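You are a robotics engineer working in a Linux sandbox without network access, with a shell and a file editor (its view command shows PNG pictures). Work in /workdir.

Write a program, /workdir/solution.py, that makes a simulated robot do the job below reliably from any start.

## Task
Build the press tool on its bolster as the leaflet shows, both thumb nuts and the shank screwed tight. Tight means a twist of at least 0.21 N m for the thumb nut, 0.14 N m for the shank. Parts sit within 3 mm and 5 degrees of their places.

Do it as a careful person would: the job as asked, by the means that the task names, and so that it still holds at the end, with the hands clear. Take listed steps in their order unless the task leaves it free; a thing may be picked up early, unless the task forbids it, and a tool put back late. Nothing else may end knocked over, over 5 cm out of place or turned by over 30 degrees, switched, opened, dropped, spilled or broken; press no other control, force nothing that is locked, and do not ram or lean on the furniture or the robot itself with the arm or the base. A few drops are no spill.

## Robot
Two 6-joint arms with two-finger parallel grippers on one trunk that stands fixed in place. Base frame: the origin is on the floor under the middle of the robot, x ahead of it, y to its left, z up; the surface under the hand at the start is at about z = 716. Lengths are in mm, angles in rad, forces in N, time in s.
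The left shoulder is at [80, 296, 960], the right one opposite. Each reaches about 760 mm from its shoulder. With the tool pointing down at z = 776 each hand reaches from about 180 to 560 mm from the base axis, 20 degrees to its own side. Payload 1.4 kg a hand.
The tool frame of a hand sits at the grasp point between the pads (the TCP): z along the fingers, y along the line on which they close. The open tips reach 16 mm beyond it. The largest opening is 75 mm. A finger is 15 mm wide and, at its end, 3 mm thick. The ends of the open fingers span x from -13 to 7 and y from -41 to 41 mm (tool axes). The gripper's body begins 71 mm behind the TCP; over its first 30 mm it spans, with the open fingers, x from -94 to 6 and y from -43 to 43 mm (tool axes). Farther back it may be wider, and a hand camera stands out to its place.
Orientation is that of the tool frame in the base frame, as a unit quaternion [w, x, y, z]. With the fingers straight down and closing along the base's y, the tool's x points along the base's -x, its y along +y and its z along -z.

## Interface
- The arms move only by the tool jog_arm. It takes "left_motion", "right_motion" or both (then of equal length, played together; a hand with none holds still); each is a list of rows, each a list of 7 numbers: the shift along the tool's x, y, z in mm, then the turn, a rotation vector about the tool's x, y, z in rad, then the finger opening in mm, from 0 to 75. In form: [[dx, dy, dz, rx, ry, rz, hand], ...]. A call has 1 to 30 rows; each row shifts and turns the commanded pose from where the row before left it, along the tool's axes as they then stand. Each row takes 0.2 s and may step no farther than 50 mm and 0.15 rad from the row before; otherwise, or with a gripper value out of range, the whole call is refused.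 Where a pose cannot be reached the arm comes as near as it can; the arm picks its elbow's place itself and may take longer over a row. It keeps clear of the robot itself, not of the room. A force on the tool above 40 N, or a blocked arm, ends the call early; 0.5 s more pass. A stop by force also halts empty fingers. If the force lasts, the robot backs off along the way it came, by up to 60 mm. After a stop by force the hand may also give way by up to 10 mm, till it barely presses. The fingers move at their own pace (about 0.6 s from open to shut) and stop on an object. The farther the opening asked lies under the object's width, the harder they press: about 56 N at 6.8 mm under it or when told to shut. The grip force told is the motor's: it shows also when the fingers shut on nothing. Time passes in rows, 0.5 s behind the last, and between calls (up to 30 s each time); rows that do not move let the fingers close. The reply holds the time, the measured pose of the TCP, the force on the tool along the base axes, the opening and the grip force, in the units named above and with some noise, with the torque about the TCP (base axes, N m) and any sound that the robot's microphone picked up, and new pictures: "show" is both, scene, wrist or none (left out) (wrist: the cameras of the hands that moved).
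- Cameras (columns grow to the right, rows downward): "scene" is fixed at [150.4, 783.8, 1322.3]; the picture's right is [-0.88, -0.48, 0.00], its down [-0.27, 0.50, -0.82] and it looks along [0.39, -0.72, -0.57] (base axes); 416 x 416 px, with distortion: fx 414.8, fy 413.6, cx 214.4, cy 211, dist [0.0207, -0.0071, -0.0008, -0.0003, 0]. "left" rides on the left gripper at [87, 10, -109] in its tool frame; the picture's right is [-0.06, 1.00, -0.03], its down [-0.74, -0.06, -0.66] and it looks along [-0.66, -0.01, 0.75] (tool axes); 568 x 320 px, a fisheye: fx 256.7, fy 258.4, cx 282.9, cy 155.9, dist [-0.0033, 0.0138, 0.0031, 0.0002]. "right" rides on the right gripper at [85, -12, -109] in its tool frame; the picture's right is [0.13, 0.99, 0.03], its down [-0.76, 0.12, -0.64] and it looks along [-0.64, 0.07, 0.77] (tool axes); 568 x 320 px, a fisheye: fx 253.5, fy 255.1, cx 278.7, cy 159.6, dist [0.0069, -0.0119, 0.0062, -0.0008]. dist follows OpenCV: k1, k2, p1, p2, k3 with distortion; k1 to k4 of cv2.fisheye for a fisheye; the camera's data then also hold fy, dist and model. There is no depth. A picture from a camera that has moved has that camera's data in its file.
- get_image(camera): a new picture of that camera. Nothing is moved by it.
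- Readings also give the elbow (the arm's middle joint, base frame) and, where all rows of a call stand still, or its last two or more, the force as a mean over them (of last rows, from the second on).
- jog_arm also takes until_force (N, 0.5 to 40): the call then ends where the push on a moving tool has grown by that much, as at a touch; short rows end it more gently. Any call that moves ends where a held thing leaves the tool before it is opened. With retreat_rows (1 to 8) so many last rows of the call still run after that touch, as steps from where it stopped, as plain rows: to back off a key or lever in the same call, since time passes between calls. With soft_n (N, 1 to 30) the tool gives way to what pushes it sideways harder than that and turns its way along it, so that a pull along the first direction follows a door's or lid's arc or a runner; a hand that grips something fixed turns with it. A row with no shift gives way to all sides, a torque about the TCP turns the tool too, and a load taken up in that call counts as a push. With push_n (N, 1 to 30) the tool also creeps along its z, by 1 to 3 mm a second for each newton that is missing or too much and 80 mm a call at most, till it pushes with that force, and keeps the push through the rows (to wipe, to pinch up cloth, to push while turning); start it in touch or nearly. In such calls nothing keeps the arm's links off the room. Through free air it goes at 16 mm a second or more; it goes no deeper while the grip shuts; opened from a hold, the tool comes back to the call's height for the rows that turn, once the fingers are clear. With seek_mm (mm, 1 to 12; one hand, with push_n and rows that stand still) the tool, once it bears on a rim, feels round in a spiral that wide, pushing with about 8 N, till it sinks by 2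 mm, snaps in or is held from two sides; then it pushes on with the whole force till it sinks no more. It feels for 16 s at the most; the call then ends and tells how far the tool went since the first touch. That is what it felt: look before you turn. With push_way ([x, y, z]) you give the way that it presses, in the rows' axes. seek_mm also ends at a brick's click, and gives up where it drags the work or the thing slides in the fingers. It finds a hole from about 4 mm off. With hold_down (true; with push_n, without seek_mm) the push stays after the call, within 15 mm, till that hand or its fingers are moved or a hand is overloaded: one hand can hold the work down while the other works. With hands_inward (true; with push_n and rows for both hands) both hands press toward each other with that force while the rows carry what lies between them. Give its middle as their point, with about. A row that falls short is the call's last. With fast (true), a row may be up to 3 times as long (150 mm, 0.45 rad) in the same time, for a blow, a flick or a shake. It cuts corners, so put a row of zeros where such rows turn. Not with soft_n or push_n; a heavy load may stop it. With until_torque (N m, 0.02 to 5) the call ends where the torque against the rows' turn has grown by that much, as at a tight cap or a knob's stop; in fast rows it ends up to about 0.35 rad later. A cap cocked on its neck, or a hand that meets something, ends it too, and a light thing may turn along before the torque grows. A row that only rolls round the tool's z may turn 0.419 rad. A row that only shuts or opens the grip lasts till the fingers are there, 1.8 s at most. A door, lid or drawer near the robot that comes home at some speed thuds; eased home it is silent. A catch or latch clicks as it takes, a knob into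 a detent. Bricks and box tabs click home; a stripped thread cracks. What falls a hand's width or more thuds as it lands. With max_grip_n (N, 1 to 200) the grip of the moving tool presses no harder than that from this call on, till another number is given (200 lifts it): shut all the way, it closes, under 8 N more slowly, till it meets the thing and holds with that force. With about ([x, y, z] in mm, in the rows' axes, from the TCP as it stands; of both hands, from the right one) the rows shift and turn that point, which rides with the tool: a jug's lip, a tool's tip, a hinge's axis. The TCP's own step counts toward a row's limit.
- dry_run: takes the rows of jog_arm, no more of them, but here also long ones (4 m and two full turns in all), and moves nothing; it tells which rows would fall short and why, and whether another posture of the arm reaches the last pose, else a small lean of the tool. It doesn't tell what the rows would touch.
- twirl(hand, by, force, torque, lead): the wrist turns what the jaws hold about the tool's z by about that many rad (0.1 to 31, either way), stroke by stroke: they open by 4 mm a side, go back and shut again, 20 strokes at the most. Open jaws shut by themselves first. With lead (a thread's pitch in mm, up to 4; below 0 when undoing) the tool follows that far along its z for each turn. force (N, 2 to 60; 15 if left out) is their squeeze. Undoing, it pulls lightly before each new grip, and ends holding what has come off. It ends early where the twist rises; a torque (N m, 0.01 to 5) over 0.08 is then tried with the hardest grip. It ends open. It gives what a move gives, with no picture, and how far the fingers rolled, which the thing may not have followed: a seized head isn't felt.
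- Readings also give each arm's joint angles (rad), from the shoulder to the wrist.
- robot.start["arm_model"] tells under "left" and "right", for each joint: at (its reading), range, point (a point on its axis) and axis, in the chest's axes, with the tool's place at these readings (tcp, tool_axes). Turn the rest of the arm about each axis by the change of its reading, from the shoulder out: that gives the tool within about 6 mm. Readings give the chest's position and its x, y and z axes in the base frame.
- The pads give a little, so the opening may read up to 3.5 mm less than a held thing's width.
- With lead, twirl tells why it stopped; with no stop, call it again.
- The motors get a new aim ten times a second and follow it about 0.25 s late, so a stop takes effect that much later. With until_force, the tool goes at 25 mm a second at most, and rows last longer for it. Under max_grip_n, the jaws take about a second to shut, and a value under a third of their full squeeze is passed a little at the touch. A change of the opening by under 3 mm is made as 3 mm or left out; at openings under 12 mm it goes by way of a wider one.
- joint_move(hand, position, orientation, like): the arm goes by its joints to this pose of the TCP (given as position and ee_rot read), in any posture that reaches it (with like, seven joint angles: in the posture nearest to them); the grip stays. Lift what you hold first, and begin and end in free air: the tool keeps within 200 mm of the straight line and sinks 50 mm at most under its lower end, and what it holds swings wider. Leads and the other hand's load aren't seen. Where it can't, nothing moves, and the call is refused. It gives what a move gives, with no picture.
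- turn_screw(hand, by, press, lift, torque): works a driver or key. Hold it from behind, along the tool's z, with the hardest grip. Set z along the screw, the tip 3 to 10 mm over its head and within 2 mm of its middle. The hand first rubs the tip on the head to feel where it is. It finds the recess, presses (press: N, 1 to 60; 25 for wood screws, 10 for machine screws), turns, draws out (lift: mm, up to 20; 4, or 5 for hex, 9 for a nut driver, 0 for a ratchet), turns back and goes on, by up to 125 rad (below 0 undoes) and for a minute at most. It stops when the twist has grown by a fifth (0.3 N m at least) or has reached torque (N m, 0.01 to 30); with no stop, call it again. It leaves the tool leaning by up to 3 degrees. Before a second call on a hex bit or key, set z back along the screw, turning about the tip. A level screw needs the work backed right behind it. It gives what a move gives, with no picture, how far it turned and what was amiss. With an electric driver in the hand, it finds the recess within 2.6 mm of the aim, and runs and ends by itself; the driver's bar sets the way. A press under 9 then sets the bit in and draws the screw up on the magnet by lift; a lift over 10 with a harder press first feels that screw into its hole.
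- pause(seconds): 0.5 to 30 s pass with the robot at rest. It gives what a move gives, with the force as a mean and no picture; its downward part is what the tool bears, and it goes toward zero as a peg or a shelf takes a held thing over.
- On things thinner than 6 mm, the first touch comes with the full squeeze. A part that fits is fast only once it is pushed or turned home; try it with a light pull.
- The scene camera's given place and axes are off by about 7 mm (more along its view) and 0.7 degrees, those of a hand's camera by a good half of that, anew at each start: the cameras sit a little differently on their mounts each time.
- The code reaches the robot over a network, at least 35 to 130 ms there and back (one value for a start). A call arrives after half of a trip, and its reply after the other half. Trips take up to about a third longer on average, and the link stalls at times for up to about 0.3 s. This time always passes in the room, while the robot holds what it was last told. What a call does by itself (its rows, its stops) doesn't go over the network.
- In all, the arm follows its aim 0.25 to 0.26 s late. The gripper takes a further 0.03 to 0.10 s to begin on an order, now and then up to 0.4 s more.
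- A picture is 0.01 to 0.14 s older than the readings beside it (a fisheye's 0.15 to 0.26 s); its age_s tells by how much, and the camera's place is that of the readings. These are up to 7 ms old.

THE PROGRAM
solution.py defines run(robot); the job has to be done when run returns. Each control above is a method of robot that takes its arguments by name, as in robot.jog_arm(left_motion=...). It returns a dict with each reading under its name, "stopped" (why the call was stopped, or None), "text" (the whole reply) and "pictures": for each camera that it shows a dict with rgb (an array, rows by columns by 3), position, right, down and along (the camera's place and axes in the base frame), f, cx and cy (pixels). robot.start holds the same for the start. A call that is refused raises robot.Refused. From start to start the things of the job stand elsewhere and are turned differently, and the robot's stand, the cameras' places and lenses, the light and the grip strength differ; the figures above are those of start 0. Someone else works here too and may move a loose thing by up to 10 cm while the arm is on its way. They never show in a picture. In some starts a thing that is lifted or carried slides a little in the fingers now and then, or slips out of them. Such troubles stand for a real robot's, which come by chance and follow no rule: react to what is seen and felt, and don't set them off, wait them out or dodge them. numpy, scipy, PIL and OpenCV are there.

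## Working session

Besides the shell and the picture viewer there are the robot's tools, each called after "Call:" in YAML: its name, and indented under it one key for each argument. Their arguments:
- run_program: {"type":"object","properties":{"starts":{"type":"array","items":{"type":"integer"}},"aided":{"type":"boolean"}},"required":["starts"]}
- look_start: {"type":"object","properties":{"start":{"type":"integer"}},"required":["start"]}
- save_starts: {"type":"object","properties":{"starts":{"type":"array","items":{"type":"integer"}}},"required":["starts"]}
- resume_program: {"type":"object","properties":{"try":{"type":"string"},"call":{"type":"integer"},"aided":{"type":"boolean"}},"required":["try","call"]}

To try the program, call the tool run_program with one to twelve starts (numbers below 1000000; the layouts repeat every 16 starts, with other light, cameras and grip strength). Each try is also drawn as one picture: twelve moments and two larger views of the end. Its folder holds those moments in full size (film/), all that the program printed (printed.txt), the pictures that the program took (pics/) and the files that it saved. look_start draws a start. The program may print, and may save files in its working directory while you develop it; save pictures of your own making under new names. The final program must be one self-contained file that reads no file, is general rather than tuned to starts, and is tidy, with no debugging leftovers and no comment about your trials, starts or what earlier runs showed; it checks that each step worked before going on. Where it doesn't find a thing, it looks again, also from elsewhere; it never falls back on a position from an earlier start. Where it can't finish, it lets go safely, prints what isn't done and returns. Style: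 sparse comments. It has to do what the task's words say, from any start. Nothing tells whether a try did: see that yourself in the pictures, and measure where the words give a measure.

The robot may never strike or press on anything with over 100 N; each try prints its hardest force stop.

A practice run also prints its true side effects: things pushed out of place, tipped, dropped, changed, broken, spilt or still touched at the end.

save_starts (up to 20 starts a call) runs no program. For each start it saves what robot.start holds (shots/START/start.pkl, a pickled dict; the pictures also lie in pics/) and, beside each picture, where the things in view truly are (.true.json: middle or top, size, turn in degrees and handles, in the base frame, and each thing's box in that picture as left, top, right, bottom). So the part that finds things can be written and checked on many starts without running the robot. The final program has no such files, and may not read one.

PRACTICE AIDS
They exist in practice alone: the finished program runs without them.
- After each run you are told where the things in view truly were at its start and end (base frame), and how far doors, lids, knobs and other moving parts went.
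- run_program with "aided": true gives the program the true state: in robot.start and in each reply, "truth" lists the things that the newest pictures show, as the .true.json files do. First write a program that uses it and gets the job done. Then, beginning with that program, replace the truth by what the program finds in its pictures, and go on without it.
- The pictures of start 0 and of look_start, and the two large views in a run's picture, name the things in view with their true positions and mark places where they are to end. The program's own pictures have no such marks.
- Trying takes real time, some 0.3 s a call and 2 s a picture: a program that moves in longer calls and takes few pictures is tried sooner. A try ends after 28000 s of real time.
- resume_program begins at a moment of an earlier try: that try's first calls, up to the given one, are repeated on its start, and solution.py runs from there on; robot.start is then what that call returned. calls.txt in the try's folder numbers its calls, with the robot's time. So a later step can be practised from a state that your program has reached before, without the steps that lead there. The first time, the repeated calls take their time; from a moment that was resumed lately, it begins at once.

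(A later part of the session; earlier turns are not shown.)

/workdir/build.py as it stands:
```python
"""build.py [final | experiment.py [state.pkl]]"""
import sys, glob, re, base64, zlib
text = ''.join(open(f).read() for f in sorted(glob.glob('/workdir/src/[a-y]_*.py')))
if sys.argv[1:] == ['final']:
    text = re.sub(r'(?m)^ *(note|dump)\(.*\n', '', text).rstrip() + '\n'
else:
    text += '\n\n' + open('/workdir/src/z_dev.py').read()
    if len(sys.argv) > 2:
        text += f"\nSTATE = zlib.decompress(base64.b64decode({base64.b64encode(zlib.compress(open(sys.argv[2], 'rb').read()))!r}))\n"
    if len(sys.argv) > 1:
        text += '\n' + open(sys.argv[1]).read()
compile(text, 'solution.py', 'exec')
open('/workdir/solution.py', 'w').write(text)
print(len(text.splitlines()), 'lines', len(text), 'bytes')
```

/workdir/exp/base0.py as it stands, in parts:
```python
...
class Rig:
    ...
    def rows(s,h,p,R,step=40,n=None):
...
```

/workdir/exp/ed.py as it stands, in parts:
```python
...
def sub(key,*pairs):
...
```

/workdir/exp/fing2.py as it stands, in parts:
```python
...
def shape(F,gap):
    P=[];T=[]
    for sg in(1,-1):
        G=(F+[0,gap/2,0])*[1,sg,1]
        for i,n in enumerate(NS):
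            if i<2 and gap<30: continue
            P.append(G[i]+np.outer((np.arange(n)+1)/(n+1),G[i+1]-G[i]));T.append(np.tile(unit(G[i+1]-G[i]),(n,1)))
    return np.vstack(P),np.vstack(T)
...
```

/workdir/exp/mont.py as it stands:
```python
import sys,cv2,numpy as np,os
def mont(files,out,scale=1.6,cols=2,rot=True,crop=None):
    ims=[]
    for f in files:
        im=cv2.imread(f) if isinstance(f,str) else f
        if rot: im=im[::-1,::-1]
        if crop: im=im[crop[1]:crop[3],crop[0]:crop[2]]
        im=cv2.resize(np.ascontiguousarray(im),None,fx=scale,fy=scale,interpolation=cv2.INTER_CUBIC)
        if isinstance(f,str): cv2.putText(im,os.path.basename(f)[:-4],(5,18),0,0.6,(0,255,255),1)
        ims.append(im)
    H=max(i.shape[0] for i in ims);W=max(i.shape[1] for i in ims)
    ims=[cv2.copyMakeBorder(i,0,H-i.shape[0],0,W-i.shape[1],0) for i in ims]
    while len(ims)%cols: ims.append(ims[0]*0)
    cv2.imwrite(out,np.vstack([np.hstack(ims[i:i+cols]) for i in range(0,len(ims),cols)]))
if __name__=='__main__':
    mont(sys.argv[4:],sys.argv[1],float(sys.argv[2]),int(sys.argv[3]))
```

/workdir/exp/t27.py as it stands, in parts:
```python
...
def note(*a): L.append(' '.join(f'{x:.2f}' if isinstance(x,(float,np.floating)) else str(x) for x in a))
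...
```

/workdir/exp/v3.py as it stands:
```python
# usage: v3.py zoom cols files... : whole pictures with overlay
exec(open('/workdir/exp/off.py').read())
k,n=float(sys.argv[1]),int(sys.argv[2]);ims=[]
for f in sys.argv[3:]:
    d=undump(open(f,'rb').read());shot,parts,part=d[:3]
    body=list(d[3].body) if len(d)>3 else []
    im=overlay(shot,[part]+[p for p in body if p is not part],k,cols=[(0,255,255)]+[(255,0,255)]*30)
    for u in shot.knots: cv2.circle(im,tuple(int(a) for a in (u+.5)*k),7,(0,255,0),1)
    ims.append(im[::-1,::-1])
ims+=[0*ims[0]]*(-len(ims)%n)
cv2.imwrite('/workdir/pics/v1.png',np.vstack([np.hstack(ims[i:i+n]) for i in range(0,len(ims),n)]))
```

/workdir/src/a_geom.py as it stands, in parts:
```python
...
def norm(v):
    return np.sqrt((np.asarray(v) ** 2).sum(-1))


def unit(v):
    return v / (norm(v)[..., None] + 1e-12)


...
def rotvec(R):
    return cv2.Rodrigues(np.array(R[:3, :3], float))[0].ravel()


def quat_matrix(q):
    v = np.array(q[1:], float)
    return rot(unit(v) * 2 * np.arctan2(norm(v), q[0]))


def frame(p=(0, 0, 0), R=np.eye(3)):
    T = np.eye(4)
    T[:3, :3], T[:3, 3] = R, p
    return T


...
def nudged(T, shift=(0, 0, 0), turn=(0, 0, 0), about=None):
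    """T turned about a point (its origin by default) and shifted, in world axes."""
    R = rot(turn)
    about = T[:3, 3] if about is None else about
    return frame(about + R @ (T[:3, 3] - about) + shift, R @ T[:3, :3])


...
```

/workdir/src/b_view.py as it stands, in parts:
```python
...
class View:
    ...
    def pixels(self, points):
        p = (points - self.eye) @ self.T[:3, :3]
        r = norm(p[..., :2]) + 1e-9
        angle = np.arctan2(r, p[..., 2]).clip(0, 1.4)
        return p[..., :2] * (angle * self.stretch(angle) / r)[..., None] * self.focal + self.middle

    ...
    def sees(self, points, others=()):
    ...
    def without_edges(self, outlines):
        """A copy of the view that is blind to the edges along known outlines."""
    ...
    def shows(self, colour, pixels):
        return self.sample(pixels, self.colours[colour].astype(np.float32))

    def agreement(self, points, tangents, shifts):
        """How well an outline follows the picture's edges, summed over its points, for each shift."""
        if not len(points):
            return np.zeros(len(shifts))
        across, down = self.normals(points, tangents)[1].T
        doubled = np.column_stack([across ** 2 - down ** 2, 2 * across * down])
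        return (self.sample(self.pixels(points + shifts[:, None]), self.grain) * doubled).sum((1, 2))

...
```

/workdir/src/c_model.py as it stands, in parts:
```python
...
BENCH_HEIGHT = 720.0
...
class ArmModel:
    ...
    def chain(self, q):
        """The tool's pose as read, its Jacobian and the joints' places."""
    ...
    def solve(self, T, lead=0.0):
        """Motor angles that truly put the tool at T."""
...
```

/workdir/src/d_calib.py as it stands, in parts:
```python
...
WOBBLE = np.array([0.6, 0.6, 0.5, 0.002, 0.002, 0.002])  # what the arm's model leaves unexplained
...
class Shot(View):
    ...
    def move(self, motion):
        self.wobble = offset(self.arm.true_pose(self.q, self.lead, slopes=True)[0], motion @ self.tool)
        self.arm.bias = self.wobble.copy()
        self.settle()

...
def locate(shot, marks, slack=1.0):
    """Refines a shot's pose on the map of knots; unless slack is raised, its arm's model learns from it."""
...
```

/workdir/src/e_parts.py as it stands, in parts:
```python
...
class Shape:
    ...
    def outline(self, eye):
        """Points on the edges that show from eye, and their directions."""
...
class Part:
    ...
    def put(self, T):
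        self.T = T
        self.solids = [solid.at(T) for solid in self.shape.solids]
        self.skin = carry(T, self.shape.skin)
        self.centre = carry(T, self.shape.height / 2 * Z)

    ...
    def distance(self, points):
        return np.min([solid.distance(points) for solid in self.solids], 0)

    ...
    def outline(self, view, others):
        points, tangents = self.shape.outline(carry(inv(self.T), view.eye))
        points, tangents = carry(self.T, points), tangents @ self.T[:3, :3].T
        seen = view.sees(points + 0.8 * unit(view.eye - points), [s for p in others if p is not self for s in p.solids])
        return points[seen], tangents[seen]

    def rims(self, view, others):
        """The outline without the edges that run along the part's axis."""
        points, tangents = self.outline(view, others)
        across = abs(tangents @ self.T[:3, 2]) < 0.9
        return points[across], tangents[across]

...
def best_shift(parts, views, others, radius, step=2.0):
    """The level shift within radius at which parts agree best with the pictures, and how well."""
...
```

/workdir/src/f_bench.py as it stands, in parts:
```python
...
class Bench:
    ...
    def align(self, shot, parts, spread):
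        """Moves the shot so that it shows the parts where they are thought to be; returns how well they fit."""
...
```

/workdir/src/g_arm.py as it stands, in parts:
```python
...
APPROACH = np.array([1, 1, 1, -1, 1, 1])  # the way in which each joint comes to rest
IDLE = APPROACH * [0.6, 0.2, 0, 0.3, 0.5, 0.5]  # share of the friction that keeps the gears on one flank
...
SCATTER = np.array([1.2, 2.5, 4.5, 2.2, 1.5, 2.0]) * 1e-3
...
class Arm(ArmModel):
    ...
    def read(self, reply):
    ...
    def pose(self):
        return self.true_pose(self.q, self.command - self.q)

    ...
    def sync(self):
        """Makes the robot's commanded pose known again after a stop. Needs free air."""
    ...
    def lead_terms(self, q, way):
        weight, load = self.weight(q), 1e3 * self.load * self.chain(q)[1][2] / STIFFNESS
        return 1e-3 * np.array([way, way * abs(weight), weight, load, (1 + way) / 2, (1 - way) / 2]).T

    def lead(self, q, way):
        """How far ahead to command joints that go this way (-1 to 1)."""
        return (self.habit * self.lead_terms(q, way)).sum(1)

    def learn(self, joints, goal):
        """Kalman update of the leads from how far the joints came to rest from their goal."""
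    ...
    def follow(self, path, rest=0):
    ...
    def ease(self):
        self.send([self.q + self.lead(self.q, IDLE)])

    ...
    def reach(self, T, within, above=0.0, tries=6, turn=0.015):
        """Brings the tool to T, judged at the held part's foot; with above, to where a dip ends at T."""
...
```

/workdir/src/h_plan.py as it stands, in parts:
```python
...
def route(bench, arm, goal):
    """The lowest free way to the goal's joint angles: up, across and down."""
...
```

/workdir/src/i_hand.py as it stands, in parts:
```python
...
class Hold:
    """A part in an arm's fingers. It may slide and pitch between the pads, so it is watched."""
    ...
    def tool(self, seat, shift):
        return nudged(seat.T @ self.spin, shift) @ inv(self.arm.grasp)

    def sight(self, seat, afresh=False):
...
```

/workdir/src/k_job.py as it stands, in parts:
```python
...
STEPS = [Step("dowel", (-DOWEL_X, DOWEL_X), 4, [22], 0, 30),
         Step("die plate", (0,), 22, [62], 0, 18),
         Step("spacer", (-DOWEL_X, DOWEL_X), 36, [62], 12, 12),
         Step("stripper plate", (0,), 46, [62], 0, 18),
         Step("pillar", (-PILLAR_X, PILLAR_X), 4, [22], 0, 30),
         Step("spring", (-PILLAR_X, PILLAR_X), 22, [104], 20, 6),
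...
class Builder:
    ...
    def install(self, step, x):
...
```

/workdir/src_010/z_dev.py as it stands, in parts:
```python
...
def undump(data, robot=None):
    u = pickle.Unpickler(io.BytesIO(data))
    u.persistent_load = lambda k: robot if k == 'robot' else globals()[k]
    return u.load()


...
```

Call:
run_program:
  starts: [7]

```text
start 7: the program ran to its end; ended at 162 s after 157 calls; force stops 0; side effects: none; picture: runs/017_start7/film.png
truly, at the start (base frame, mm): guide pillar middle [501.0, 272.0, 778.0], turned 118.0 degrees; long dowel middle [532.0, 174.0, 758.0], turned 23.0 degrees; brass spacer middle [298.0, 199.0, 730.0], turned 60.0 degrees; pillar spring middle [518.0, 370.0, 747.0], turned 20.0 degrees; bronze guide bush middle [571.0, 270.0, 737.0], turned -85.0 degrees; guide pillar middle [516.0, 223.0, 778.0], turned 12.0 degrees; long dowel middle [547.0, 125.0, 758.0], turned -173.0 degrees; brass spacer middle [367.0, 202.0, 730.0], turned -78.0 degrees; pillar spring middle [311.0, 76.0, 747.0], turned 14.0 degrees; bronze guide bush middle [283.0, -73.0, 737.0], turned 103.0 degrees; die plate middle [577.0, -410.0, 732.0], turned 155.0 degrees; stripper plate middle [366.0, -178.0, 730.0], turned -69.0 degrees; punch plate middle [548.0, -97.0, 749.0], turned 105.0 degrees; thin punch middle [299.0, 392.0, 749.0], turned 13.0 degrees; thick punch middle [321.0, -84.0, 749.0], turned 36.0 degrees; thin punch middle [505.0, 14.0, 749.0], turned 154.0 degrees
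truly, at the end (base frame, mm): long dowel middle [532.0, 174.0, 758.0], turned 23.0 degrees; brass spacer middle [298.0, 199.0, 730.0], turned 60.0 degrees; pillar spring middle [518.0, 370.0, 747.0], turned 20.0 degrees; bronze guide bush middle [571.0, 270.0, 737.0], turned -85.0 degrees; guide pillar middle [516.0, 223.0, 778.0], turned 12.0 degrees; long dowel middle [547.0, 125.0, 758.0], turned -173.0 degrees; brass spacer middle [367.0, 202.0, 730.0], turned -78.0 degrees; pillar spring middle [311.0, 76.0, 747.0], turned 14.0 degrees; bronze guide bush middle [283.0, -73.0, 737.0], turned 103.0 degrees; die plate middle [577.0, -410.0, 732.0], turned 155.0 degrees; stripper plate middle [366.0, -178.0, 730.0], turned -69.0 degrees; punch plate middle [548.0, -97.0, 749.0], turned 105.0 degrees; thin punch middle [299.0, 392.0, 749.0], turned 13.0 degrees; thick punch middle [321.0, -84.0, 749.0], turned 36.0 degrees; thin punch middle [505.0, 14.0, 749.0], turned 154.0 degrees; head plate middle [439.0, -334.0, 731.0], turned 117.0 degrees
```

```bash
cd /workdir && ./lg 017_start7
```

```text
[14 18] jm 1 4 [-2 -4 3 4 3 -8 -7 -7 -9 -1] [-1 4 -1 -12 -5 -13 -1 -3 9 -12]
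[27 30] jm 1 2 [23 23 26 24 26 23 26 23 26 23] [-17 9 -5 1 -8 6 -5 5 -8 9]
[40 42] jm 1 6 [-3 0 1 -3 -5 -5 -3 -3 -5 -5] [9 -11 -7 -9 -4 -4 -2 -9 -3 -3]
[53 54] jm 1 5 [-4 -2 -2 -2 -2 -2 0 -2 -2 1] [10 2 1 5 9 2 0 8 6 -6]
[66 65] jm 0 4 [1 -2 0 2 3 5 6 9 6 11] [-5 10 8 7 5 -2 -6 3 10 -13]
[79 77] jm 0 2 [-2 3 3 3 5 -14 -12 -11 -5 -10] [5 -1 2 -4 -16 6 -6 14 -6 7]
[92 89] jm 0 6 [-1 -3 -5 -3 -2 -1 -4 -2 -4 -2] [-3 1 11 2 0 -1 3 2 6 2]
[105 100] jm 0 5 [3 6 5 6 4 6 2 6 4 7] [10 -4 5 -1 6 0 3 -7 -6 -8]
[118 116] jog 1 4 [0 -7 6 9 21 13 11 10 11 11] [1 0 1 -3 -10 -8 1 9 7 7]
[131 131] jog 1 2 [34 29 10 23 33 35 52 42 45 37] [-13 5 -16 13 7 16 2 -2 -9 3]
[144 147] jog 1 6 [0 -2 -1 -1 -1 -1 1 2 11 9] [-8 4 4 4 7 4 -5 -5 -4 6]
[157 162] jog 1 5 [0 1 -1 0 1 -15 -15 -21 -16 -17] [-7 -5 0 -2 -7 0 -15 6 -13 -7]
[157 162] END wall 104.29
```

```bash
cd /workdir
./lg 011_start3 | grep -E "lower|SEEN|GRIP" | sed -n 1,22p; ./lg 011_start7 | grep -v "^  *File\|^ " | tail -14; python - <<'E'
import pickle
R=pickle.load(open('/workdir/runs/011_start7/replies.pkl','rb'))
for n,name,k,o in R[-3:]: print(n,name,{a:b for a,b in o.items() if 'joint' in a or name=='get_image'})
E
```

```text
[84 137] GRIP dowel -1.26 [0.3 0.1 -0.5]
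[100 162] lower 0.00 [-0.8 1.1 12] [12.3 -10.2 18.4] [4.6 -8.2 8.8]
[101 164] lower 6.00 [0.1 0.4 12.2] [20.5 -23.7 -0.9] [-3.8 2.2 10.8]
[102 167] lower 12.00 [0.4 -0.6 11.9] [19.1 -25 -4.6] [1.9 -3.7 17.2]
[103 169] lower 18.00 [0.4 -1.9 12.6] [10.7 -30.4 -4.1] [-3.8 4.2 20.5]
[104 171] lower 24.00 [-1 -1.3 10.2] [12 -26.8 -7] [-2.1 1 26.3]
[105 174] lower 24.00 [-1.1 -0.8 10] [15.7 -22.9 -6.3] [-1.1 -1.2 27.6]
[106 176] lower 30.00 [-2.4 -0.4 5.3] [22.2 -17.1 -8.5] [-1.6 -2.3 30.7]
[107 178] lower 30.00 [-2.1 -0.1 5.1] [21.6 -17.8 -6.5] [0.5 -4.9 32.8]
[111 183] SEEN dowel 5.08 5.00 -1.26 -3.28 0.21
[122 207] GRIP dowel -0.96 [0.2 -0.5 -0.4]
[135 225] lower 0.00 [-4.1 -1.9 9.3] [-13.3 21.4 -2] [2.9 1.6 8.3]
[136 228] lower 6.00 [-2.9 -2.7 9.2] [-20.7 0.8 2.5] [-2.6 -0.5 11.9]
[137 230] lower 12.00 [-2.1 -2.3 9.3] [-19.8 -2.1 1.5] [-4.1 -1.8 18.5]
[138 232] lower 18.00 [-2.9 -3.4 8.2] [-23.5 0.4 -1.3] [0.2 0.2 24.3]
[139 235] lower 24.00 [-4.3 -3.3 5.4] [-26.8 4.3 0.6] [-0.9 -0.9 27.9]
[140 237] lower 24.00 [-4.8 -3.8 3.7] [-27.5 5.1 0.2] [-1.7 -0.4 29.7]
[141 239] lower 24.00 [-4.3 -4.3 3.4] [-28.3 5.1 -1.4] [-5 -4.4 28.3]
[142 241] lower 30.00 [-3.8 -3.9 3.5] [-29.4 4 -1.1] [-2.8 -0.8 33.6]
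[146 246] SEEN dowel 3.48 3.50 -1.93 -3.43 0.17
[152 254] GRIP dowel -9.46 [1.3 1.1 0]
[333 584] GRIP pillar -0.88 [-0.5 -1.1 -0.5]
[334 584] look 4 [0.4 1.1 -0.5 2.1 1.6 1.9]
[334 584] align 5 [0.1 0.1 0.2 2.2 -1.7 -1.3] 0.94
[334 584] track 0.50 7 [0 0.1 0 1 0.1 0] 0.67
[334 584] way 3.69 [(array([510., 229., 4]), np.int64(0), 24, np.float64(0.0)), (array([444., -115., 4]), np.int64(0), 24, np.float64(1.69))]
[335 586] route 60.00 27.00
[338 591] look 0 [0 0 0 0 0 0]
[338 591] align 6 [-1.2 1.5 2.1 -7.8 -1.2 -4.5] 0.29
[338 591] align 7 [0.3 0.1 0.1 -0.2 0.1 0.1] 0.12
[338 591] track 0.50 0 [0 0.1 0 0.9 -0.2 0] 0.60
[338 591] Traceback (most recent call last):
<run_path>.Lost: the bolster is not where it was

[338 591] END wall 743.20
336 jog_arm {'left_joint angles': [0.862, 1.094, 0.0, 0.721, 0.915, 1.721, 0.445], 'right_joint angles': [-0.944, 0.101, 0.0, 1.826, 1.237, 1.606, -0.012], "left joints allow a turn about the tool's z of": [2.618, -1.571]}
337 jog_arm {'left_joint angles': [0.867, 1.089, 0.0, 0.696, 0.909, 1.721, 0.445], 'right_joint angles': [-0.944, 0.101, 0.0, 1.826, 1.237, 1.606, -0.012], "left joints allow a turn about the tool's z of": [2.618, -1.571]}
338 get_image {'stopped': None, 'text': 'taken', 'taken': ''}
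```

```bash
cd /workdir/exp && export OMP_NUM_THREADS=1 && cat v1.py && for s in 5 9 10 11; do ../lg 011_start$s | grep SEEN | grep -E "spring" | head -2; done; ls ../runs/011_start{5,9,10,11}/*seen.pkl | tr '\n' ' ' | sed 's#../runs/011_##g'
```

```text
# usage: v1.py radius zoom files... : raw + overlay of sight/grip/seen dumps
exec(open('/workdir/exp/off.py').read())
r,k=int(sys.argv[1]),int(sys.argv[2]);ims=[]
for f in sys.argv[3:]:
    d=undump(open(f,'rb').read());shot,parts,part=d[:3]
    body=list(d[3].body) if len(d)>3 else []
    ps=[part]+[p for p in body if p is not part]
    for q in ([],ps):
        ims.append(overlay(shot,q,k,part.T[:3,3]+5*Z,r,cols=[(0,255,255)]+[(255,0,255)]*30)[::-1,::-1])
cv2.imwrite('/workdir/pics/v1.png',np.vstack([np.hstack(ims[0::2]),np.hstack(ims[1::2])]))
[327 537] SEEN spring 19.10 19.00 -1.52 -3.58 0.05
[344 568] SEEN spring 19.41 1.50 8.07 5.92 0.55
[357 601] SEEN spring 19.20 44.50 0.14 -0.51 0.02
[488 868] SEEN spring 18.75 18.50 1.25 -0.57 0.06
[542 964] SEEN spring 1.51 4.00 2.84 2.79 0.48
[315 524] SEEN spring 19.83 4.50 3.39 2.38 0.55
[327 538] SEEN spring 4.50 4.00 6.36 2.82 0.58
start10/0119_seen.pkl start10/0152_seen.pkl start10/0195_seen.pkl start10/0221_seen.pkl start10/0249_seen.pkl start10/0332_seen.pkl start10/0418_seen.pkl start10/0452_seen.pkl start10/0488_seen.pkl start10/0542_seen.pkl start10/0563_seen.pkl start10/0581_seen.pkl start10/0595_seen.pkl start10/0614_seen.pkl start11/0104_seen.pkl start11/0131_seen.pkl start11/0157_seen.pkl start11/0180_seen.pkl start11/0200_seen.pkl start11/0233_seen.pkl start11/0262_seen.pkl start11/0284_seen.pkl start11/0315_seen.pkl start11/0327_seen.pkl start11/0342_seen.pkl start11/0354_seen.pkl start11/0366_seen.pkl start11/0377_seen.pkl start5/0101_seen.pkl start5/0129_seen.pkl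 start5/0160_seen.pkl start5/0185_seen.pkl start5/0209_seen.pkl start5/0241_seen.pkl start5/0271_seen.pkl start5/0302_seen.pkl start5/0327_seen.pkl start5/0344_seen.pkl start5/0385_seen.pkl start5/0407_seen.pkl start5/0425_seen.pkl start5/0441_seen.pkl start5/0459_seen.pkl start5/0473_seen.pkl start9/0106_seen.pkl start9/0126_seen.pkl start9/0160_seen.pkl start9/0188_seen.pkl start9/0214_seen.pkl start9/0242_seen.pkl start9/0272_seen.pkl start9/0304_seen.pkl start9/0328_seen.pkl start9/0357_seen.pkl 
```

```bash
cd /workdir && export OMP_NUM_THREADS=1 && python exp/v1.py 65 2 runs/011_start5/0327_seen.pkl runs/011_start9/0357_seen.pkl runs/011_start10/0488_seen.pkl runs/011_start11/0315_seen.pkl runs/011_start3/0111_seen.pkl && cp pics/v1.png pics/a.png && python exp/v3.py 2 1 runs/011_start7/0338_sight.pkl
```

```text
(no output)
```

View /workdir/pics/a.png

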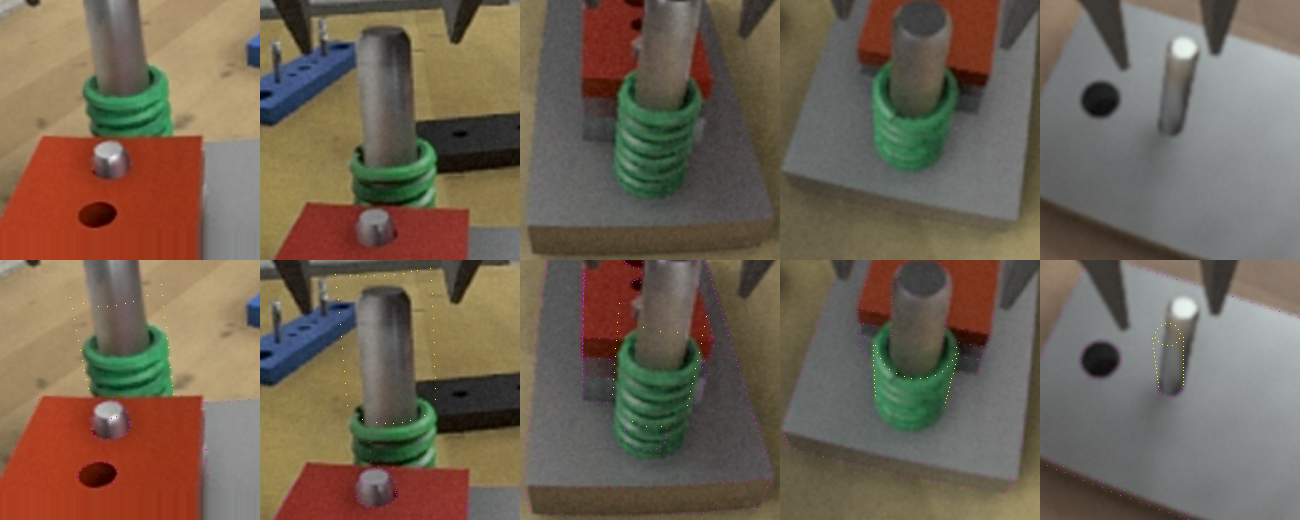

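View /workdir/pics/v1.png

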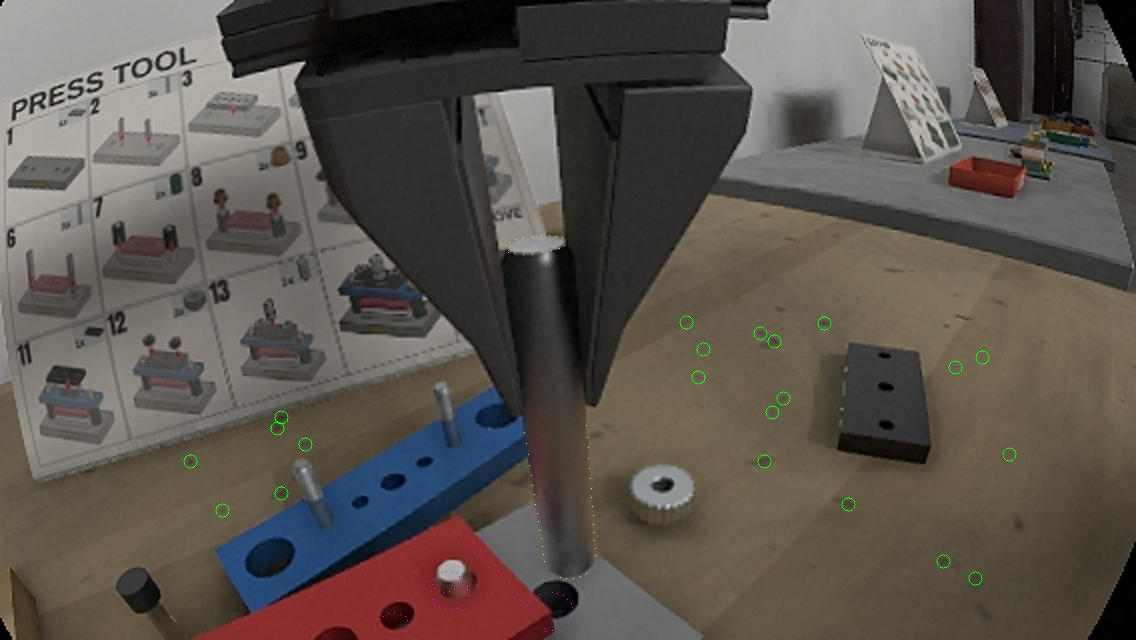

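```bash
cd /workdir && for r in 010 011; do for d in runs/${r}_start*; do echo -n "${d#runs/}: "; ./sq < $d/log.txt | awk '/PLAN die/{exit} /PLAN dowel/{printf " |"} /lower/{gsub(/[\[\]]/,""); printf " %dN:%s(F%d,t%d)",$4,$7,$13,sqrt($8*$8+$9*$9)}'; echo; done; done | cut -c1-330
```

```text
010_start10:  | 0N:14.5(F6,t15) 6N:9.7(F9,t9) 0N:9.5(F10,t7) 6N:7.5(F11,t8) 6N:3.4(F10,t6) 6N:2.7(F12,t10) 12N:-0.4(F16,t5) | 0N:11.4(F5,t10) 0N:11.2(F9,t11) 6N:11.1(F10,t10) 12N:1.7(F14,t12) 12N:-0.4(F15,t11)
010_start5:  | 0N:15.7(F5,t6) 6N:11.8(F9,t8) 0N:12(F7,t6) 6N:10.3(F10,t6) 6N:9(F10,t6) 12N:-0.2(F15,t0) | 0N:16.3(F6,t10) 6N:11.7(F9,t6) 0N:11.9(F8,t5) 6N:11.2(F12,t6) 12N:3.5(F15,t8) 12N:0.4(F14,t9) 12N:0.6(F15,t8)
010_start7:  | 0N:15.3(F4,t3) 6N:12.1(F9,t10) 0N:12(F7,t7) 6N:10.9(F11,t9) 12N:-1.1(F13,t8) | 0N:15.2(F7,t9) 6N:10.9(F8,t7) 0N:11.1(F8,t9) 6N:10.6(F12,t16) 12N:-1(F13,t17)
011_start10:  | 0N:14.5(F7,t6) 6N:9.6(F8,t16) 0N:9.1(F8,t13) 6N:4.9(F11,t17) 6N:3.5(F11,t22) 12N:0.7(F16,t25) 12N:0.8(F17,t25) | 0N:14.6(F3,t5) 6N:10.5(F10,t11) 0N:10.4(F7,t6) 6N:10.5(F11,t5) 12N:0.2(F14,t16) 12N:0.2(F13,t9)
011_start11:  | 0N:12.3(F6,t9) 6N:10.7(F8,t8) 0N:10.7(F7,t9) 6N:10.6(F10,t11) 12N:-0.4(F13,t10) | 0N:13.6(F6,t10) 6N:9.8(F8,t6) 0N:9.6(F7,t6) 6N:9(F10,t8) 12N:-0.4(F15,t9)
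011_start3:  | 0N:12(F8,t15) 6N:12.2(F10,t31) 12N:11.9(F17,t31) 18N:12.6(F20,t32) 24N:10.2(F26,t29) 24N:10(F27,t27) 30N:5.3(F30,t28) 30N:5.1(F32,t27) | 0N:9.3(F8,t25) 6N:9.2(F11,t20) 12N:9.3(F18,t19) 18N:8.2(F24,t23) 24N:5.4(F27,t27) 24N:3.7(F29,t27) 24N:3.4(F28,t28) 30N:3.5(F33,t29) |
011_start5:  | 0N:10.1(F5,t5) 0N:9.2(F8,t3) 6N:5.3(F9,t8) 6N:5.1(F10,t7) 12N:-0.5(F14,t10) | 0N:15.4(F7,t9) 6N:10.7(F10,t5) 0N:10.6(F8,t5) 6N:10.4(F12,t4) 12N:1.2(F14,t8) 12N:-0.1(F16,t6)
011_start7:  | 0N:12.2(F5,t9) 6N:10.7(F8,t19) 0N:10.8(F8,t21) 6N:8.5(F9,t26) 6N:8.2(F11,t28) 12N:-0.6(F12,t23) | 0N:14.9(F4,t6) 6N:10.6(F9,t2) 0N:10.7(F7,t3) 6N:10.4(F10,t10) 12N:0.4(F14,t11) 12N:-0.9(F14,t11)
011_start9:  | 0N:7.1(F6,t10) 0N:7.2(F8,t9) 6N:-0.5(F8,t14) | 0N:3.2(F4,t1) 6N:2.5(F10,t8) 12N:0.1(F15,t10) 12N:0.1(F14,t9) | 0N:13(F4,t1) 6N:10(F8,t6) 0N:10.1(F6,t8) 6N:8.3(F10,t15) 6N:6.4(F10,t17) 6N:4.8(F9,t17) 6N:4.5(F9,t18) 12N:-1.4(F14,t17)
```

```bash
cd /workdir && ./lg 011_start3 | awk '/GRIP dowel/{n++} n>=1' | grep -E "track|PECK|way|align 1|confirm" | head -16 | cut -c1-200; ls runs/011_start3/*.pkl | xargs -n1 basename | tr '\n' ' '; export OMP_NUM_THREADS=1; python exp/v1.py 50 3 $(ls runs/011_start3/*sight.pkl | head -4)
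```

```text
[85 137] track 0.50 0 [0 0 0 -0.2 0.1 0] 0.56
[85 137] way 3.14 [(array([508., 125., 4]), np.int64(0), -6, np.float64(0.0)), (array([455., -52., 4]), np.int64(0), -6, np.float64(1.14))]
[89 142] align 1 [0.1 0.1 0.4 0.2 1 -0.2] 0.87
[89 142] track 0.50 0 [0 0 0 0 0 0] 0.73
[94 150] align 1 [0.1 0.2 0.4 0.3 0.9 -0.1] 0.94
[94 150] track 0.50 0 [0 0 0 0.2 0 0] 0.60
[99 160] PECK dowel 0 [0 0] [-1.8 0.1 -5.4]
[111 183] way 2.17 [(array([455., -52., 9]), np.int64(1), 0, np.float64(0.09)), (array([455., -52., 4]), np.int64(1), 0, np.float64(0.09))]
[118 200] confirm [-1.1 0.4 0] 0.66 0.21
[123 207] track 7.50 0 [0 0 0 -0.1 0 0] 0.64
[123 207] way 2.09 [(array([449., -47., 9]), np.int64(1), 0, np.float64(0.0)), (array([455., -52., 4]), np.int64(1), 0, np.float64(0.09))]
[127 211] align 1 [0.1 -0.1 0.2 0.7 0.6 -1.7] 0.96
[127 211] track 7.50 0 [0 0 0 0 0 0] 0.52
[130 215] align 1 [0.1 -0.1 0.3 0.5 0.6 -1.7] 0.87
[130 215] track 7.50 0 [0 0 0 0 0 0] 0.67
[134 223] PECK dowel 0 [0 0] [-3.1 -2.4 -7.9]
0075_state_dowel.pkl 0075_survey.pkl 0079_confirm.pkl 0085_grip.pkl 0089_sight.pkl 0094_sight.pkl 0111_seen.pkl 0118_confirm.pkl 0123_grip.pkl 0127_sight.pkl 0130_sight.pkl 0146_seen.pkl 0149_confirm.pkl replies.pkl 
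```

View /workdir/pics/v1.png

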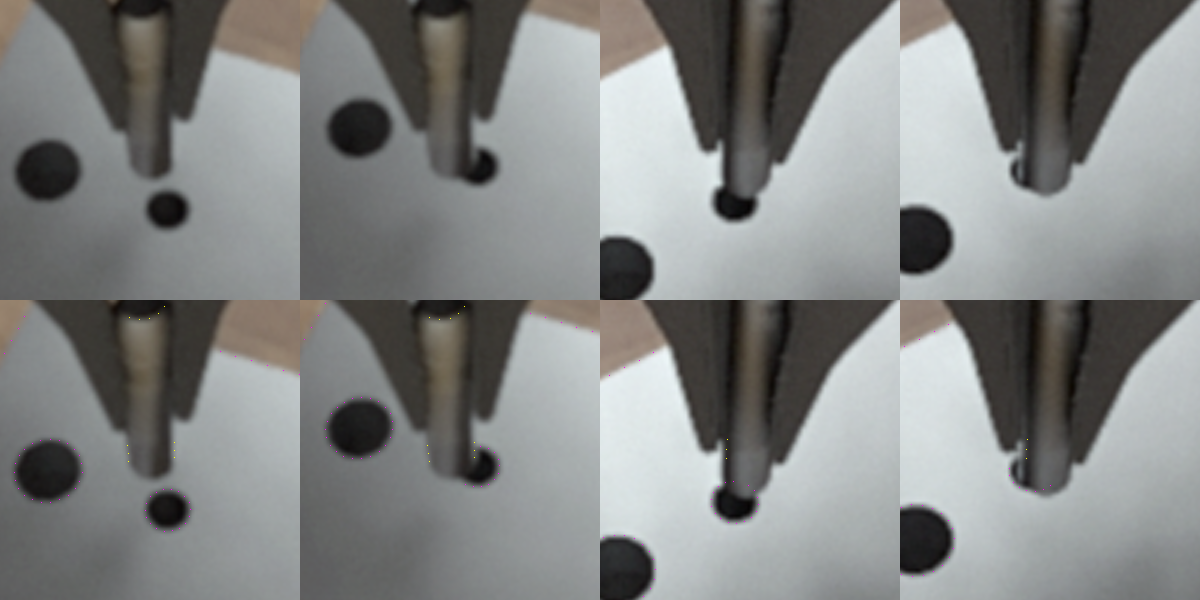

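```bash
cd /workdir/exp && cat ed.py && python - <<'E'
from ed import sub
sub('g','''    def sync(self):…                pass
''','''    def sync(self):
        """Eases the joints by an absolute command, which ends any drift of the rows. Needs free air."""
        command = self.q + self.lead(self.q, IDLE)
        T = self.chain(command)[0]
        half = rotvec(T) / 2
        try:
            self.read(self.robot.joint_move(hand=self.side, position=(T[:3, 3] + BENCH_HEIGHT * Z).tolist(),
                                            orientation=[np.cos(norm(half)), *np.sin(norm(half)) * unit(half)],
                                            like=np.insert(command, 2, 0).tolist()))
            self.command, self.synced = command, True
        except self.robot.Refused as why:
            note("!! refused", why)
            self.ease()
''','''        self.told = {"position": reply[self.side + "_position"], "orientation": reply[self.side + "_ee_rot"]}
        told = frame(self.told["position"] - BENCH_HEIGHT * Z, quat_matrix(self.told["orientation"]))
''','''        told = frame(reply[self.side + "_position"] - BENCH_HEIGHT * Z, quat_matrix(reply[self.side + "_ee_rot"]))
''','''    def learn(self, joints, goal):…joints[:, None]
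''','''    def learn(self, moving, goal):
        """Kalman update of the leads from how far the joints came to rest from their goal."""
        terms = self.lead_terms(goal, APPROACH * moving) * (moving | (abs(goal - self.q) > 2.5 * SCATTER))[:, None]
''')
sub('i','''    arm.sync()
    arm.bias[:] = 0
    arm.follow(route(bench, arm, arm.solve(T)))
    arm.ease()
''','''    if not arm.synced:
        arm.sync()
    arm.bias[:] = 0
    arm.follow(route(bench, arm, arm.solve(T)))
    arm.sync()
''')
E
cat > e36.py <<'E'
def experiment(robot):
    job=undump(STATE,robot)
    for arm in job.arms: arm.read(robot.start)
    old=Hold.lower
    def lower(self,seat,goal,most):
        if goal>0: return old(self,seat,goal,most)
        for k in range(4):
            h=old(self,seat,goal,18 if k<3 else 24)
            if h<1.5: break
            self.arm.reach(self.tool(seat,(h+2.5)*Z),(1,1,1.5),tries=3)
            self.sight(seat)
        return h
    Hold.lower=lower
    for x in (-38,38): job.install(STEPS[0],x)
E
cd ..; python build.py exp/e36.py runs/011_start3/0075_state_dowel.pkl
```

```text
import glob
def sub(key,*pairs):
    f=glob.glob(f'/workdir/src/{key}_*.py')[0];s=open(f).read()
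    for a,b in zip(pairs[::2],pairs[1::2]):
        if '…' in a:
            p,q=a.split('…');assert s.count(p)==1,(s.count(p),p);i=s.index(p);j=s.index(q,i+len(p)) if q else len(s)
            s=s[:i]+b+s[j:]
        else:
            assert s.count(a)==1,(s.count(a),a);s=s.replace(a,b)
    open(f,'w').write(s)Traceback (most recent call last):
  File "/workdir/build.py", line 12, in <module>
    compile(text, 'solution.py', 'exec')
    ~~~~~~~^^^^^^^^^^^^^^^^^^^^^^^^^^^^^
  File "solution.py", line 1067
    return 1e-3 * np.array([way, way * abs(weight), weight, load, (1 + way) / 2, (1 - way) / 2]).T
           ^
IndentationError: unexpected indent
```

Call:
resume_program:
  try: "011_start3"
  call: 75

```text
start 3: the program ran to its end; ended at 94 s after 0 calls; force stops 0; side effects: none; picture: runs/018_start3/film.png
truly, at the start (base frame, mm): guide pillar middle [536.0, 274.0, 778.0], turned -174.0 degrees; long dowel middle [524.0, 174.0, 757.0], turned 16.0 degrees; brass spacer middle [308.0, -96.0, 730.0], turned 166.0 degrees; pillar spring middle [383.0, 283.0, 747.0], turned 174.0 degrees; bronze guide bush middle [298.0, -10.0, 737.0], turned -71.0 degrees; guide pillar middle [530.0, 224.0, 778.0], turned -147.0 degrees; long dowel middle [518.0, 124.0, 757.0], turned 137.0 degrees; brass spacer middle [482.0, 405.0, 730.0], turned -101.0 degrees; pillar spring middle [534.0, 340.0, 747.0], turned -39.0 degrees; bronze guide bush middle [348.0, 77.0, 737.0], turned -23.0 degrees; die plate middle [336.0, -216.0, 732.0], turned 169.0 degrees; stripper plate middle [452.0, -166.0, 730.0], turned 6.0 degrees; punch plate middle [443.0, -381.0, 749.0], turned -168.0 degrees; thin punch middle [549.0, -5.0, 749.0], turned -165.0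 degrees; thick punch middle [342.0, 407.0, 749.0], turned 112.0 degrees; thin punch middle [602.0, 76.0, 749.0], turned 38.0 degrees
truly, at the end (base frame, mm): guide pillar middle [536.0, 274.0, 778.0], turned -174.0 degrees; long dowel middle [524.0, 174.0, 757.0], turned 16.0 degrees; brass spacer middle [308.0, -96.0, 730.0], turned 166.0 degrees; pillar spring middle [383.0, 283.0, 747.0], turned 174.0 degrees; bronze guide bush middle [298.0, -10.0, 737.0], turned -71.0 degrees; guide pillar middle [530.0, 224.0, 778.0], turned -147.0 degrees; long dowel middle [518.0, 124.0, 757.0], turned 137.0 degrees; brass spacer middle [482.0, 405.0, 730.0], turned -101.0 degrees; pillar spring middle [534.0, 340.0, 747.0], turned -39.0 degrees; bronze guide bush middle [348.0, 77.0, 737.0], turned -23.0 degrees; die plate middle [336.0, -216.0, 732.0], turned 169.0 degrees; stripper plate middle [452.0, -166.0, 730.0], turned 6.0 degrees; punch plate middle [443.0, -381.0, 749.0], turned -168.0 degrees; thin punch middle [549.0, -5.0, 749.0], turned -165.0 degrees; thick punch middle [342.0, 407.0, 749.0], turned 112.0 degrees; thin punch middle [602.0, 76.0, 749.0], turned 38.0 degrees
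EXC KeyError: 'left'
```

```bash
cd /workdir && ./lg 018_start3* | grep -E "lower|SEEN|GRIP|track|PECK|!!|Error|Trouble|Lost" | head -50 | cut -c1-150
```

```text
KeyError: 'left'
```

```bash
cd /workdir/exp && python - <<'E'
from ed import sub
sub('g','''            self.ease()
                pass
''','''            self.ease()
''','''[:, None]
joints[:, None]
''','''[:, None]
''')
E
cd ..; python build.py exp/e36.py runs/011_start3/0075_state_dowel.pkl
```

```text
1779 lines 484326 bytes
```

Call:
resume_program:
  try: "011_start3"
  call: 75

```text
start 3: the program ran to its end; ended at 199 s after 62 calls; force stops 0; side effects: none; picture: runs/019_start3/film.png
truly, at the start (base frame, mm): guide pillar middle [536.0, 274.0, 778.0], turned -174.0 degrees; long dowel middle [524.0, 174.0, 757.0], turned 16.0 degrees; brass spacer middle [308.0, -96.0, 730.0], turned 166.0 degrees; pillar spring middle [383.0, 283.0, 747.0], turned 174.0 degrees; bronze guide bush middle [298.0, -10.0, 737.0], turned -71.0 degrees; guide pillar middle [530.0, 224.0, 778.0], turned -147.0 degrees; long dowel middle [518.0, 124.0, 757.0], turned 137.0 degrees; brass spacer middle [482.0, 405.0, 730.0], turned -101.0 degrees; pillar spring middle [534.0, 340.0, 747.0], turned -39.0 degrees; bronze guide bush middle [348.0, 77.0, 737.0], turned -23.0 degrees; die plate middle [336.0, -216.0, 732.0], turned 169.0 degrees; stripper plate middle [452.0, -166.0, 730.0], turned 6.0 degrees; punch plate middle [443.0, -381.0, 749.0], turned -168.0 degrees; thin punch middle [549.0, -5.0, 749.0], turned -165.0 degrees; thick punch middle [342.0, 407.0, 749.0], turned 112.0 degrees; thin punch middle [602.0, 76.0, 749.0], turned 38.0 degrees
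truly, at the end (base frame, mm): guide pillar middle [536.0, 274.0, 778.0], turned -174.0 degrees; long dowel middle [462.0, 20.0, 757.0], turned -169.0 degrees; brass spacer middle [308.0, -96.0, 730.0], turned 166.0 degrees; pillar spring middle [383.0, 283.0, 747.0], turned 174.0 degrees; bronze guide bush middle [298.0, -10.0, 737.0], turned -71.0 degrees; guide pillar middle [530.0, 224.0, 778.0], turned -147.0 degrees; long dowel middle [465.0, -54.0, 757.0], turned 117.0 degrees; brass spacer middle [482.0, 405.0, 730.0], turned -101.0 degrees; pillar spring middle [534.0, 340.0, 747.0], turned -39.0 degrees; bronze guide bush middle [348.0, 77.0, 737.0], turned -23.0 degrees; die plate middle [336.0, -216.0, 732.0], turned 169.0 degrees; stripper plate middle [452.0, -166.0, 730.0], turned 6.0 degrees; punch plate middle [443.0, -381.0, 749.0], turned -168.0 degrees; thin punch middle [549.0, -5.0, 749.0], turned -165.0 degrees; thick punch middle [342.0, 407.0, 749.0], turned 112.0 degrees; thin punch middle [602.0, 76.0, 749.0], turned 38.0 degrees
```

```bash
cd /workdir && ./lg 019_start3 | grep -E "lower|SEEN|GRIP|track|PECK|!!|Error|Trouble|Lost" | head -50 | cut -c1-150
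```

```text
[11 116] GRIP dowel -1.26 [-0.3 0.1 0.8]
[12 116] track 0.50 0 [0 0 0 -0.1 0.1 0] 0.56
[16 121] track 0.50 0 [0 0 0 0.3 0.1 0] 0.66
[20 128] track 0.50 0 [0 0 0 0.2 0 0] 0.64
[23 133] PECK dowel 0 [0 0] [-0.5 -1.5 -2.5]
[24 135] lower 0.00 [0.2 0.1 12.1] [4.4 -8.3 14.2] [8.8 -11.1 5.8]
[25 137] lower 6.00 [-0.2 -1.2 12.2] [-0.4 -15.1 4.8] [-2.8 3 7.2]
[26 139] lower 0.00 [-0.3 -0.5 12.2] [2.7 -13.9 3.7] [-1.6 0.5 6.4]
[27 141] lower 6.00 [0.7 -0.8 9.2] [16 -29.6 -3.1] [-0.6 -0.2 10.2]
[28 144] lower 6.00 [1 -0.9 9.2] [14.9 -28.9 -3.4] [4.7 -9.5 11.6]
[29 146] lower 12.00 [1.1 -2.2 -0.1] [6.4 -22.9 -6.4] [4.7 -6.6 14.5]
[33 150] SEEN dowel 0.00 0.50 3.72 -0.83 0.42
[41 163] GRIP dowel -1.26 [-0.3 0.5 0]
[42 163] track 0.50 0 [0 0 0 0.1 0 0] 0.56
[46 172] track 0.50 15 [0 0 0 -0.2 -0.1 0] 0.44
[49 176] track 0.50 0 [0 0 0 0 0 0] 0.51
[52 182] PECK dowel 0 [0 0] [-0.1 0.4 -2.5]
[53 184] lower 0.00 [0.1 1.3 14.6] [11.4 2.1 -0.2] [5.7 -3.6 6.5]
[54 186] lower 6.00 [0.3 0.6 9.9] [0.4 0.1 0.9] [-0.4 -0.5 9.1]
[55 188] lower 0.00 [-0.8 0 9.7] [2.6 0.3 -1.9] [-1.7 1.8 7.4]
[56 190] lower 6.00 [-1.1 -1.8 6.7] [-3.6 -2.2 -3.8] [-0.7 0.4 10.3]
[57 192] lower 6.00 [0 -0.2 6.5] [-9.3 0.8 -0.2] [-1.9 1.6 12]
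[58 195] lower 12.00 [-0.3 -0.7 -0.3] [-10.8 4 -0.3] [-1.3 0.7 16.8]
[62 199] SEEN dowel -0.00 0.50 10.44 0.45 0.26
```

```bash
cd /workdir/exp && cat > t34.py <<'E'
from off import *
def tint(part,shot,parts):
    solid=part.solids[0];pts=part.skin[abs(solid.distance(part.skin))<0.5]
    pts=pts+0.08*(solid.centre-pts)
    seen=shot.sees(pts+2.5*unit(shot.eye-pts),[s for p in parts if p is not part for s in p.solids])
    return (shot.shows(part.colour,shot.pixels(pts[seen])[None]).mean() if seen.sum()>3 else 0.5)
res={}
for f in sorted(glob.glob('/workdir/runs/011_start*/*seen.pkl')):
    shot,parts,part,seat=undump(open(f,'rb').read())
    plain=shot.without_edges([p.outline(shot,parts) for p in seat.body])
    hs=np.arange(-2,max(seat.mouths)+1.5,0.5);A=[];C=[]
    for h in hs:
        part.put(nudged(seat.T,h*Z));A.append(plain.agreement(*part.rims(shot,parts),np.zeros((1,3)))[0]);C.append(tint(part,shot,parts))
    A,C=np.array(A),np.array(C);part.put(seat.T)
    near=abs(hs)<=1.5;far=hs>2.5
    e=best_shift([part],[plain],parts,0.5,0.5)[0]
    res.setdefault(part.name,[]).append(f'{A[near].max():.0f}@{hs[near][A[near].argmax()]:.1f}/{A[far].max():.0f}@{hs[far][A[far].argmax()]:.0f} c{C[4]:.1f}/{C[20]:.1f} e{e:.2f}')
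for k,v in res.items(): print(k,' | '.join(v))
E
export OMP_NUM_THREADS=1; python t34.py; cat > t35.py <<'E'
from off import *
note=lambda *a:print(*a)
import off;off.note=note
job=undump(open(sorted(glob.glob('/workdir/runs/011_start7/*state_pillar.pkl'))[-1],'rb').read());b=job.bench
shot,parts,part,seat=undump(open('/workdir/runs/011_start7/0338_sight.pkl','rb').read())
b.parts=parts
large=[p for p in parts if not p.shape.round and norm(p.centre-shot.eye)<400];large.sort(key=lambda p: norm(p.centre - shot.tool[:3, 3]))
print(len(shot.knots),shot.wobble)
m,sh=best_shift(large,[shot],parts,16);print(m,sh);shot.move(frame(-sh))
for k in range(2): b.align(shot,large,WOBBLE*4)
print(shot.wobble*[1,1,1,1e3,1e3,1e3]);print(locate(shot,b.marks,6),shot.wobble*[1,1,1,1e3,1e3,1e3]);b.align(shot,large,WOBBLE*2)
print(solve(shot.arm.chain(shot.q)[1],shot.wobble)*1e3,shot.lead*1e3)
E
python t35.py
```

```text
dowel 8@-0.5/1@4 c0.7/0.6 e0.38 | 7@-1.5/1@8 c0.9/0.9 e0.34 | 6@0.0/2@3 c0.9/0.9 e0.52 | 7@1.0/4@3 c0.9/0.9 e0.51 | -1@-1.5/-1@8 c0.9/0.9 e0.21 | -1@-0.5/-2@6 c1.0/1.0 e0.21 | 9@0.0/1@6 c0.8/0.8 e0.34 | 6@0.5/1@3 c1.0/1.0 e0.30 | 6@1.5/4@3 c1.0/1.0 e0.39 | 7@0.5/4@3 c0.8/0.9 e0.53 | 4@1.5/6@4 c0.8/0.8 e0.44 | 4@1.0/2@3 c0.9/0.9 e0.25 | 5@1.5/4@3 c0.8/0.8 e0.50
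die plate 97@0.5/66@3 c0.9/0.9 e0.64 | 101@0.5/62@3 c0.9/0.9 e0.61 | 99@0.5/64@3 c0.9/0.9 e0.59 | 68@0.0/13@18 c0.8/0.9 e0.48 | 71@-0.5/18@14 c0.8/0.9 e0.47
spacer 17@0.0/15@3 c0.4/0.5 e0.42 | 15@-1.0/11@3 c0.4/0.4 e0.37 | 28@-1.0/22@3 c0.3/0.3 e0.58 | 25@1.0/22@3 c0.4/0.4 e0.54 | 19@-1.0/12@3 c0.3/0.3 e0.41 | 19@-1.0/12@3 c0.4/0.4 e0.43 | 22@-0.5/17@3 c0.3/0.4 e0.48 | 27@0.5/17@3 c0.5/0.5 e0.58 | 20@-1.0/14@3 c0.7/0.5 e0.41 | 19@-0.5/3@10 c0.6/0.3 e0.37
stripper plate 113@-0.5/68@3 c1.0/0.8 e0.75 | 130@-0.5/70@3 c1.0/0.8 e0.76 | 139@0.0/102@3 c1.0/0.8 e0.80 | 118@0.0/77@3 c1.0/0.9 e0.78 | 122@-1.0/62@3 c1.0/0.9 e0.73
pillar 7@1.0/7@6 c0.4/0.4 e0.42 | 14@0.5/11@3 c0.1/0.2 e0.49 | 12@-1.0/8@3 c0.2/0.2 e0.58 | 12@0.5/9@3 c0.3/0.3 e0.58 | 10@1.5/10@4 c0.3/0.3 e0.37 | 9@-0.5/6@3 c0.3/0.3 e0.37 | 11@1.5/12@4 c0.3/0.3 e0.38 | 14@1.0/12@3 c0.3/0.3 e0.44
spring 2@-1.0/3@65 c0.9/0.8 e0.37 | 4@-1.5/5@4 c0.9/0.8 e0.42 | 7@0.5/9@6 c0.8/0.8 e0.48 | 7@0.0/8@6 c0.8/0.8 e0.48 | 7@1.5/8@6 c0.7/0.7 e0.41 | 9@-1.0/10@6 c0.9/0.8 e0.49 | 9@1.5/10@4 c1.0/0.9 e0.50 | 6@-1.5/7@4 c1.0/0.9 e0.55 | 5@1.5/5@3 c1.0/0.9 e0.53 | 0@-1.5/1@46 c1.0/0.9 e0.48 | 0@-1.5/1@54 c0.9/0.9 e0.48 | 0@-1.5/1@54 c1.0/0.9 e0.50 | 3@-1.5/5@44 c0.8/0.6 e0.39 | 15@1.5/14@3 c0.9/0.9 e0.58 | 9@1.0/11@4 c1.0/0.9 e0.52 | 9@-1.0/8@4 c0.9/0.8 e0.55 | 9@-1.5/9@3 c0.9/0.8 e0.57 | 10@-1.5/11@3 c0.9/0.8 e0.57 | 9@-1.5/8@4 c0.9/0.8 e0.59 | 8@-1.5/9@5 c0.9/0.8 e0.55 | 6@-1.5/9@44 c0.8/0.6 e0.40
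21 [ 0. -0. -0. -0. -0. -0.]
0.3977940632070974 [ 6. -4.  0.]
  align 6 [ -5.4    1.03   2.81 -10.97 -14.8   -2.85] 0.9598796
  align 6 [-0.02  0.01 -0.   -0.07 -0.23 -0.02] 0.9558153
[ 0.68  2.17 -3.52 11.04 15.02  2.86]
14 [ 0.02  2.62 -3.72  8.85 10.47  2.23]
  align 6 [-0.31  0.29 -0.3  -2.04 -4.19 -0.55] 0.9541598
[ -4.66  24.99 -39.02  31.84  -4.54   0.09] [ -2.35 -12.01  22.31 -11.45   8.15   4.61]
```

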